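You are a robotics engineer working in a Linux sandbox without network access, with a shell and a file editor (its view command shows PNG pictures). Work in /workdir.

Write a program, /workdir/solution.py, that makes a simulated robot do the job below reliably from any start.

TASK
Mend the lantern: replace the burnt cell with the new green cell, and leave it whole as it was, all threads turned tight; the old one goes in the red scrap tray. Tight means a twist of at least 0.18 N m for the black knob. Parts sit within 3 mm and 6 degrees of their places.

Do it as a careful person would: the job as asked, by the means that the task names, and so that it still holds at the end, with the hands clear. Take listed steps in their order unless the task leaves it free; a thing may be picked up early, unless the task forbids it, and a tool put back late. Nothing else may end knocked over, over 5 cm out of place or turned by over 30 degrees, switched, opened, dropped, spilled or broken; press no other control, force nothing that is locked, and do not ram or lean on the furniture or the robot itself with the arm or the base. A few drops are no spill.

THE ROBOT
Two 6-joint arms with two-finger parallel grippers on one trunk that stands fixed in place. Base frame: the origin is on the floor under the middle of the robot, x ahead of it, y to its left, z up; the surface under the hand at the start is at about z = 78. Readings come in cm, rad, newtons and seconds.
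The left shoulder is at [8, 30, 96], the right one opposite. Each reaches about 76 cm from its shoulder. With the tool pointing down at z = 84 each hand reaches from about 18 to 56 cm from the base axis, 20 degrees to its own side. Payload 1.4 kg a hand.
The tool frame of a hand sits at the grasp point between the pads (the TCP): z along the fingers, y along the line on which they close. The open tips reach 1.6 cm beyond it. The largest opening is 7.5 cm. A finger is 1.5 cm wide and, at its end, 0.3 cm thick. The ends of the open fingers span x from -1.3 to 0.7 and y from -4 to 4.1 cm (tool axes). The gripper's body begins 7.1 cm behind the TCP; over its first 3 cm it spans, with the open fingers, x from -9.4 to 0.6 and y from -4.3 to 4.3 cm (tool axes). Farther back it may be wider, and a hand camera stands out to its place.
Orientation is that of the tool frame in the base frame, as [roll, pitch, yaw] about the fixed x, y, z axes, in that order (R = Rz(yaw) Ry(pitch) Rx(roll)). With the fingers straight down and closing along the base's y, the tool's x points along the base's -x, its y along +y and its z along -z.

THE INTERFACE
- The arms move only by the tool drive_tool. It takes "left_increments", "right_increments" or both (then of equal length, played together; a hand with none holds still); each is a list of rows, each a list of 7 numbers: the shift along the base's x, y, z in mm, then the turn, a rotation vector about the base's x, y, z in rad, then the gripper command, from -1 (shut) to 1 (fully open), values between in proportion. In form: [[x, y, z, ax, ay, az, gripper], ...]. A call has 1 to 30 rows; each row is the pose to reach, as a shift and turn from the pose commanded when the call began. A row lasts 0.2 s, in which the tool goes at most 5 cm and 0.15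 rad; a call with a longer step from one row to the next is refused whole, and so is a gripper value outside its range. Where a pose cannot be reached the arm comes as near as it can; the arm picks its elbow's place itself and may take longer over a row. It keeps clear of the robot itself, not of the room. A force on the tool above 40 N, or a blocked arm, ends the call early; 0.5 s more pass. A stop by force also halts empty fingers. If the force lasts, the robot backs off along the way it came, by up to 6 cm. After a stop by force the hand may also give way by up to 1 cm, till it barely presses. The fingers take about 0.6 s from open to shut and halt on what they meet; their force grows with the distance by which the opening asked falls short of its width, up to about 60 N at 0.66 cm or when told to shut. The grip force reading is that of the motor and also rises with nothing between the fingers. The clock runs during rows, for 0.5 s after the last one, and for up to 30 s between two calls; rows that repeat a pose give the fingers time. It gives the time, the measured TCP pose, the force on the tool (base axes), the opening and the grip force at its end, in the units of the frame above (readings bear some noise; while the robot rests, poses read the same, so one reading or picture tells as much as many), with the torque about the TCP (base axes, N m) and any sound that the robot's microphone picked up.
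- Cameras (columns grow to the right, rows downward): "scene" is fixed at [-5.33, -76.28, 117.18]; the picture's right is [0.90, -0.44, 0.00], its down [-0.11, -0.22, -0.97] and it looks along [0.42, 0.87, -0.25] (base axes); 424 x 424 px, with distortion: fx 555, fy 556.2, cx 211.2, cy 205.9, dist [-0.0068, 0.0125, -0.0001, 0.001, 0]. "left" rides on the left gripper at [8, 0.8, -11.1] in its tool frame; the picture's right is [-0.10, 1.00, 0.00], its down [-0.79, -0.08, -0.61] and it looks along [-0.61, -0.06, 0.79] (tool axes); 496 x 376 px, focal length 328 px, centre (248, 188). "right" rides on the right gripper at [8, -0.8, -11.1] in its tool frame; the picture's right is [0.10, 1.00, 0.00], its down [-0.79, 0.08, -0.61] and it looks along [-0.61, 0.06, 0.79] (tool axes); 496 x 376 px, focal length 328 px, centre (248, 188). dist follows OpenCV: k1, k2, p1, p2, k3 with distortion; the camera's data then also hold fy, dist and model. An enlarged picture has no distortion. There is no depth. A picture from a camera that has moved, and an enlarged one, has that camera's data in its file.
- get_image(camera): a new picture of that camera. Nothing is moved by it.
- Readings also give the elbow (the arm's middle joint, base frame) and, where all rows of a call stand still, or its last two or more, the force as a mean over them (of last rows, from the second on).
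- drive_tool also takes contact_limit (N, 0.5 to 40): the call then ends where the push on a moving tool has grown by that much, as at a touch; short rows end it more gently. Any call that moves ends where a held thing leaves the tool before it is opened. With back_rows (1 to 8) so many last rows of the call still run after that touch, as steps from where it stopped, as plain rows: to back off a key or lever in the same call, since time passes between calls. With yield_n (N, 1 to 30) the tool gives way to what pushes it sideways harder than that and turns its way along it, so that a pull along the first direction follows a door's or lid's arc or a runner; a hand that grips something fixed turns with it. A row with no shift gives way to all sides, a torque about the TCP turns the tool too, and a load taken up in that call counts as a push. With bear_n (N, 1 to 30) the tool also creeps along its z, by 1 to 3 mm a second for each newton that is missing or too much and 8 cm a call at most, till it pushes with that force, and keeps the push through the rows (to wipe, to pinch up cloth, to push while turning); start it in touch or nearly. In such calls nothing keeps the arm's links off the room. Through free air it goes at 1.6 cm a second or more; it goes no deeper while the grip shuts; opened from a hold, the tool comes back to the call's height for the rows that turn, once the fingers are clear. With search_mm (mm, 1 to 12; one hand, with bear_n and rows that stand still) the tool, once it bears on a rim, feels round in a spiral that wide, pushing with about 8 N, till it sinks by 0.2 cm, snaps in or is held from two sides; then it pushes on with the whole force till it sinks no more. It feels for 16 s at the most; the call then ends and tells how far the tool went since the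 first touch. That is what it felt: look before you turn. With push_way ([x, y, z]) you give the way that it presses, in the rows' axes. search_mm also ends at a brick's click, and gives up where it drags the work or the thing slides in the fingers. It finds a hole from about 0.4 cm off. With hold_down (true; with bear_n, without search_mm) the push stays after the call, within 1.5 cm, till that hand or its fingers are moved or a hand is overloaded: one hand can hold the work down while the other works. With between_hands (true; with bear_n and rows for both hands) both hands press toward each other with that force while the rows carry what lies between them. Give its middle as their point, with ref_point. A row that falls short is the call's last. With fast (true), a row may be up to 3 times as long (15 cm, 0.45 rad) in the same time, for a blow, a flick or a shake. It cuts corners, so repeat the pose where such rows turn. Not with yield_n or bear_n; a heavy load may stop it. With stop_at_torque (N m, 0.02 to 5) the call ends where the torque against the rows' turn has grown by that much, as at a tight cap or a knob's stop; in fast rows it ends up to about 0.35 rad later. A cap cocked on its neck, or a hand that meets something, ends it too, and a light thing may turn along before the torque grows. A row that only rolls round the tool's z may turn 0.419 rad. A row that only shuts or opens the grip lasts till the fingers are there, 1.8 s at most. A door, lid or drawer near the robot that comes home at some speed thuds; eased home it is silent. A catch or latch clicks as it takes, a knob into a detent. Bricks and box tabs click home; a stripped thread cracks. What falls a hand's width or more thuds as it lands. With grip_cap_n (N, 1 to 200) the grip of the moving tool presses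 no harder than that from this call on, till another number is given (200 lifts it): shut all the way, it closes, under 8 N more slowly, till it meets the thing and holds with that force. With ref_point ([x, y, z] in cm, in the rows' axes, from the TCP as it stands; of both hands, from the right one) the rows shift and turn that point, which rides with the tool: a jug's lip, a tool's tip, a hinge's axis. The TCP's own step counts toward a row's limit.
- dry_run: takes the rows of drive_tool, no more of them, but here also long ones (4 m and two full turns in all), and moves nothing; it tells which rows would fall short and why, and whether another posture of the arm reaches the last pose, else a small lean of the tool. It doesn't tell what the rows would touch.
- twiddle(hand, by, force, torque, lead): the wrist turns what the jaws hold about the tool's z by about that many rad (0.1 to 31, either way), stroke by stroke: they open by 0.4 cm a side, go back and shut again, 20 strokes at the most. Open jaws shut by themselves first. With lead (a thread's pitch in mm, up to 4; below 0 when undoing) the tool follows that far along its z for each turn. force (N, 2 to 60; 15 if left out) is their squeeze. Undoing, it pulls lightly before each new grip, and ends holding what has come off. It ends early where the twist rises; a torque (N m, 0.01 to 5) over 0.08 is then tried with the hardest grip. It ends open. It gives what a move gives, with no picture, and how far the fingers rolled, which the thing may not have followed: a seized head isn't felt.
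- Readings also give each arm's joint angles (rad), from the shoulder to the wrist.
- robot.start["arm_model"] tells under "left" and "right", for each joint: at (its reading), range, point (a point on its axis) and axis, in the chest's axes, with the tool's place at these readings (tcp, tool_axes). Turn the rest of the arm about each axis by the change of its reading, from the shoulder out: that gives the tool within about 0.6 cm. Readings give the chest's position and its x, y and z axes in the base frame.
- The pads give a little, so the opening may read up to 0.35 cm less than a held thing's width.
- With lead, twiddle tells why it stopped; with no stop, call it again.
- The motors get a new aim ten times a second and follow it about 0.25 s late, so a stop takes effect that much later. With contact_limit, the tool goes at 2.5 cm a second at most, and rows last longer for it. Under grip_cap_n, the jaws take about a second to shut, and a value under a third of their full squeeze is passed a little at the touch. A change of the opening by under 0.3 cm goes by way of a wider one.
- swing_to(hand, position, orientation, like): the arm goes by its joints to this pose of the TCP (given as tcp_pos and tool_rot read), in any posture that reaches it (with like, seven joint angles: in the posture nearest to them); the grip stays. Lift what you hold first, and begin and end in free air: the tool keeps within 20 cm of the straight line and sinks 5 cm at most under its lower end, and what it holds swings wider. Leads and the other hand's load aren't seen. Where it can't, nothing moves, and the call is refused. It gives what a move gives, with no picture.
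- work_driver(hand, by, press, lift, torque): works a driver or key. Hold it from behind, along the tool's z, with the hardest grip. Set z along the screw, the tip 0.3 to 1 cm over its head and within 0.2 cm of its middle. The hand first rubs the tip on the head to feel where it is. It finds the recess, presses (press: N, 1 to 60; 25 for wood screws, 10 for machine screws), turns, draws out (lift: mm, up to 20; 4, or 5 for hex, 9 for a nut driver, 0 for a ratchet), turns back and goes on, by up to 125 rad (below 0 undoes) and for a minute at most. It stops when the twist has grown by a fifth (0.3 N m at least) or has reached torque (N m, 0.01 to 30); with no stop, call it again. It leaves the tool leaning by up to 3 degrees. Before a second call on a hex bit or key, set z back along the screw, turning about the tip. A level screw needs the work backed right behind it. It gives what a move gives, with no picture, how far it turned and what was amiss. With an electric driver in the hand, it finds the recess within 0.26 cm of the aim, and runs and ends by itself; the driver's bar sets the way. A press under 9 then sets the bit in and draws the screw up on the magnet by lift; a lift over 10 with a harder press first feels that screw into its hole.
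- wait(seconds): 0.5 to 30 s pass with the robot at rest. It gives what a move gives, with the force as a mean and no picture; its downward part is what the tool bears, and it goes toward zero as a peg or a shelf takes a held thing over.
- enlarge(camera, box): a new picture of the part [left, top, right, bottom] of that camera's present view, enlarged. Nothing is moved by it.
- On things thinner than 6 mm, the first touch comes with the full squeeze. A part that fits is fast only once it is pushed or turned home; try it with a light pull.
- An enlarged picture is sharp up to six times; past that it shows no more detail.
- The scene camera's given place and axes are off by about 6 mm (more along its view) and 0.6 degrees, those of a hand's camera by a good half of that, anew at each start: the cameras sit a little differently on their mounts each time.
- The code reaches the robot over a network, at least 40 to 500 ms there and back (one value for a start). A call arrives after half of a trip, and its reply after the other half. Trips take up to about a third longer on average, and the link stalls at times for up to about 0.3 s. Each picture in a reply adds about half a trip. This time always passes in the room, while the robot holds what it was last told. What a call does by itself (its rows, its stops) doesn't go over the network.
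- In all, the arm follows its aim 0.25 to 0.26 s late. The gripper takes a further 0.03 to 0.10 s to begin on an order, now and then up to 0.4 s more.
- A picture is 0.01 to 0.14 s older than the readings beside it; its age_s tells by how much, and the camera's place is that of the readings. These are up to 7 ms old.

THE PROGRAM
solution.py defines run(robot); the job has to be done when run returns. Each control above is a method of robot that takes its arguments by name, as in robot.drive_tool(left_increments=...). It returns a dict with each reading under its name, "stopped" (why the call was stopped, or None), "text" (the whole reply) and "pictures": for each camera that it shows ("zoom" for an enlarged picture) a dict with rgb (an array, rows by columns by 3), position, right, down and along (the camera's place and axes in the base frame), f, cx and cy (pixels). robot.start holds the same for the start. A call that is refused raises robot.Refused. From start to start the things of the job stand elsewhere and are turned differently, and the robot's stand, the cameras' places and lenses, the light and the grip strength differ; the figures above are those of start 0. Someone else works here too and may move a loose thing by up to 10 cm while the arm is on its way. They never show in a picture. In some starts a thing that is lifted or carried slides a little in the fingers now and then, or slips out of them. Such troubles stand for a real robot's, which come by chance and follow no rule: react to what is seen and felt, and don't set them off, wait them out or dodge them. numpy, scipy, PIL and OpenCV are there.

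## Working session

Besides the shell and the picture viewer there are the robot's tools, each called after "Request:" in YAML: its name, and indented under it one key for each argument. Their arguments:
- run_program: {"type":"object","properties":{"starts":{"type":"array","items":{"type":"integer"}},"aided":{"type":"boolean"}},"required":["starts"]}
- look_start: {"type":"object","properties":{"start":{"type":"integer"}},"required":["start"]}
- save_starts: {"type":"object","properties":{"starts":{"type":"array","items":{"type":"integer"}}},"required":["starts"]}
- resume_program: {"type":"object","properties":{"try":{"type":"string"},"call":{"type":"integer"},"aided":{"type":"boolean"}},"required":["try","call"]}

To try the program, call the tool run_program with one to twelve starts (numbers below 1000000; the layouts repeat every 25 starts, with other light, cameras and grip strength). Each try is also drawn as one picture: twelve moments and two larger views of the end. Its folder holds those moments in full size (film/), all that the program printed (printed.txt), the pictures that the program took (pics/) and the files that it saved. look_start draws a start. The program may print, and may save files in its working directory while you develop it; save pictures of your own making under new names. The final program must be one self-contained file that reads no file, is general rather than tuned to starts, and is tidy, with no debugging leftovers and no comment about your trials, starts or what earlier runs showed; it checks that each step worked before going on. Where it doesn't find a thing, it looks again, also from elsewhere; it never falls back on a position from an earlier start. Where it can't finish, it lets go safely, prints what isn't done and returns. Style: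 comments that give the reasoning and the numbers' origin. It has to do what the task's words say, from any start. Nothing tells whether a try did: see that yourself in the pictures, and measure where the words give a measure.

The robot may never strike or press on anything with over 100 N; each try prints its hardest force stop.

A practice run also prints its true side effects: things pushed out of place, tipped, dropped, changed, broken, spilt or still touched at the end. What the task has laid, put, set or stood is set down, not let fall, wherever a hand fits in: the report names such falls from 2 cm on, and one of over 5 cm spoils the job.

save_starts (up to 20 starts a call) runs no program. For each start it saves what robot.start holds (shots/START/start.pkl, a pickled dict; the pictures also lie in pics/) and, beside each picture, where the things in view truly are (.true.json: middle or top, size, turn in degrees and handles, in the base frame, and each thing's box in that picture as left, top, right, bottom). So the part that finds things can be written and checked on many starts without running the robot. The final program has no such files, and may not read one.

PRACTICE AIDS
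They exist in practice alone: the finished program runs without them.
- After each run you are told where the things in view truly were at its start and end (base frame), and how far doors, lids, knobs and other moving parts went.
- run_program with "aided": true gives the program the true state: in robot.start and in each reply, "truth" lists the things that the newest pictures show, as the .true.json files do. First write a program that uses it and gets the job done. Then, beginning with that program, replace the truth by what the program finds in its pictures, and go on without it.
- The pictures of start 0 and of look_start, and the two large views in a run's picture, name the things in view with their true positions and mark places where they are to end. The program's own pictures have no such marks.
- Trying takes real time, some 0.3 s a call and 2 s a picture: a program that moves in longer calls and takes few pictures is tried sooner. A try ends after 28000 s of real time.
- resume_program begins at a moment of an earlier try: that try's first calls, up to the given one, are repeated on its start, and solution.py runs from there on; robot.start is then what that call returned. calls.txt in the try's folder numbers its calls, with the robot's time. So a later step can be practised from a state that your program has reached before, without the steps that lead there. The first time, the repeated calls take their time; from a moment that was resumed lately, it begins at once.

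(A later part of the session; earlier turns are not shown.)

View /workdir/m.png

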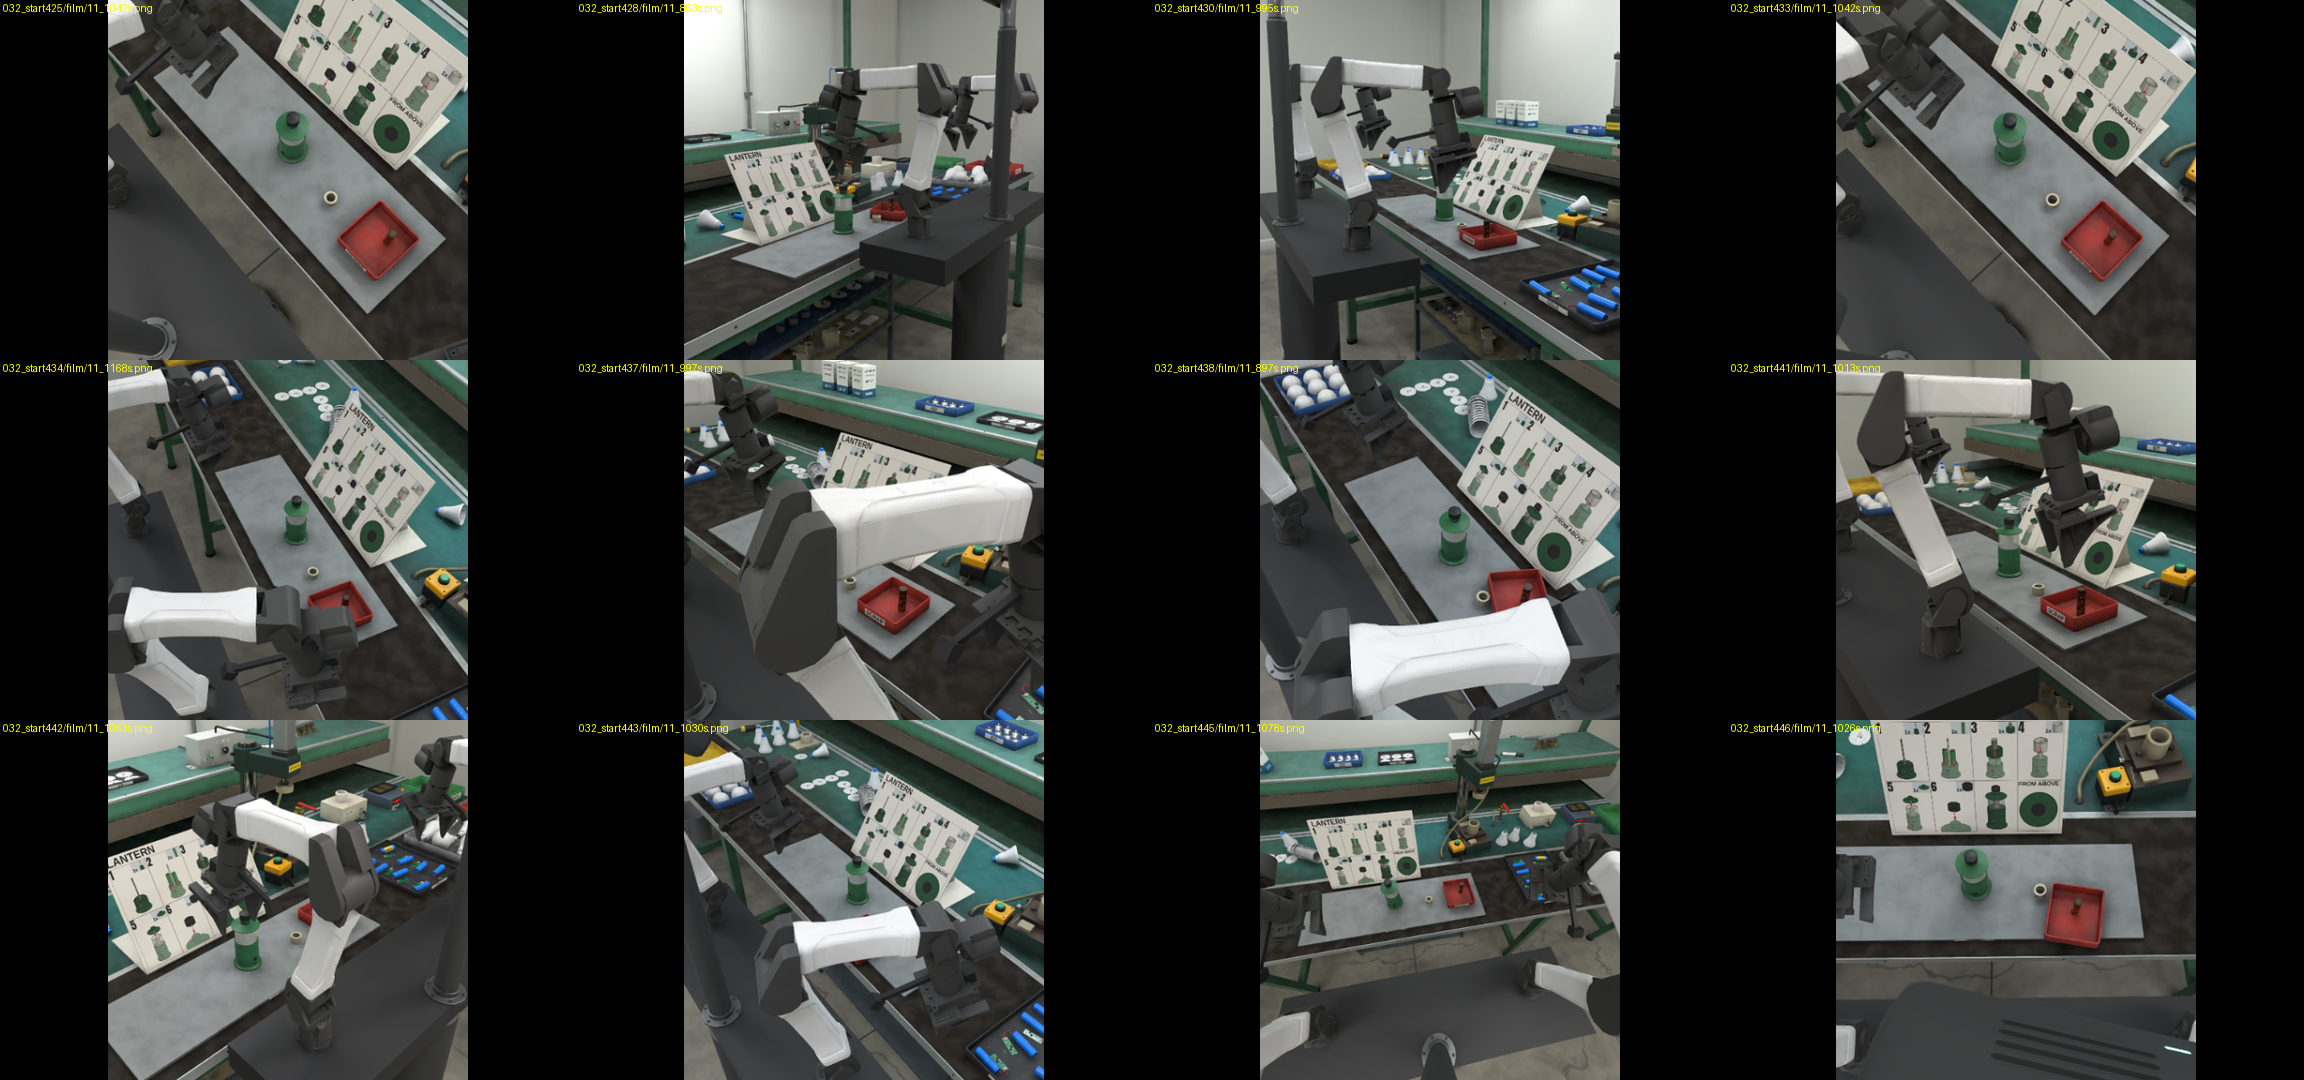

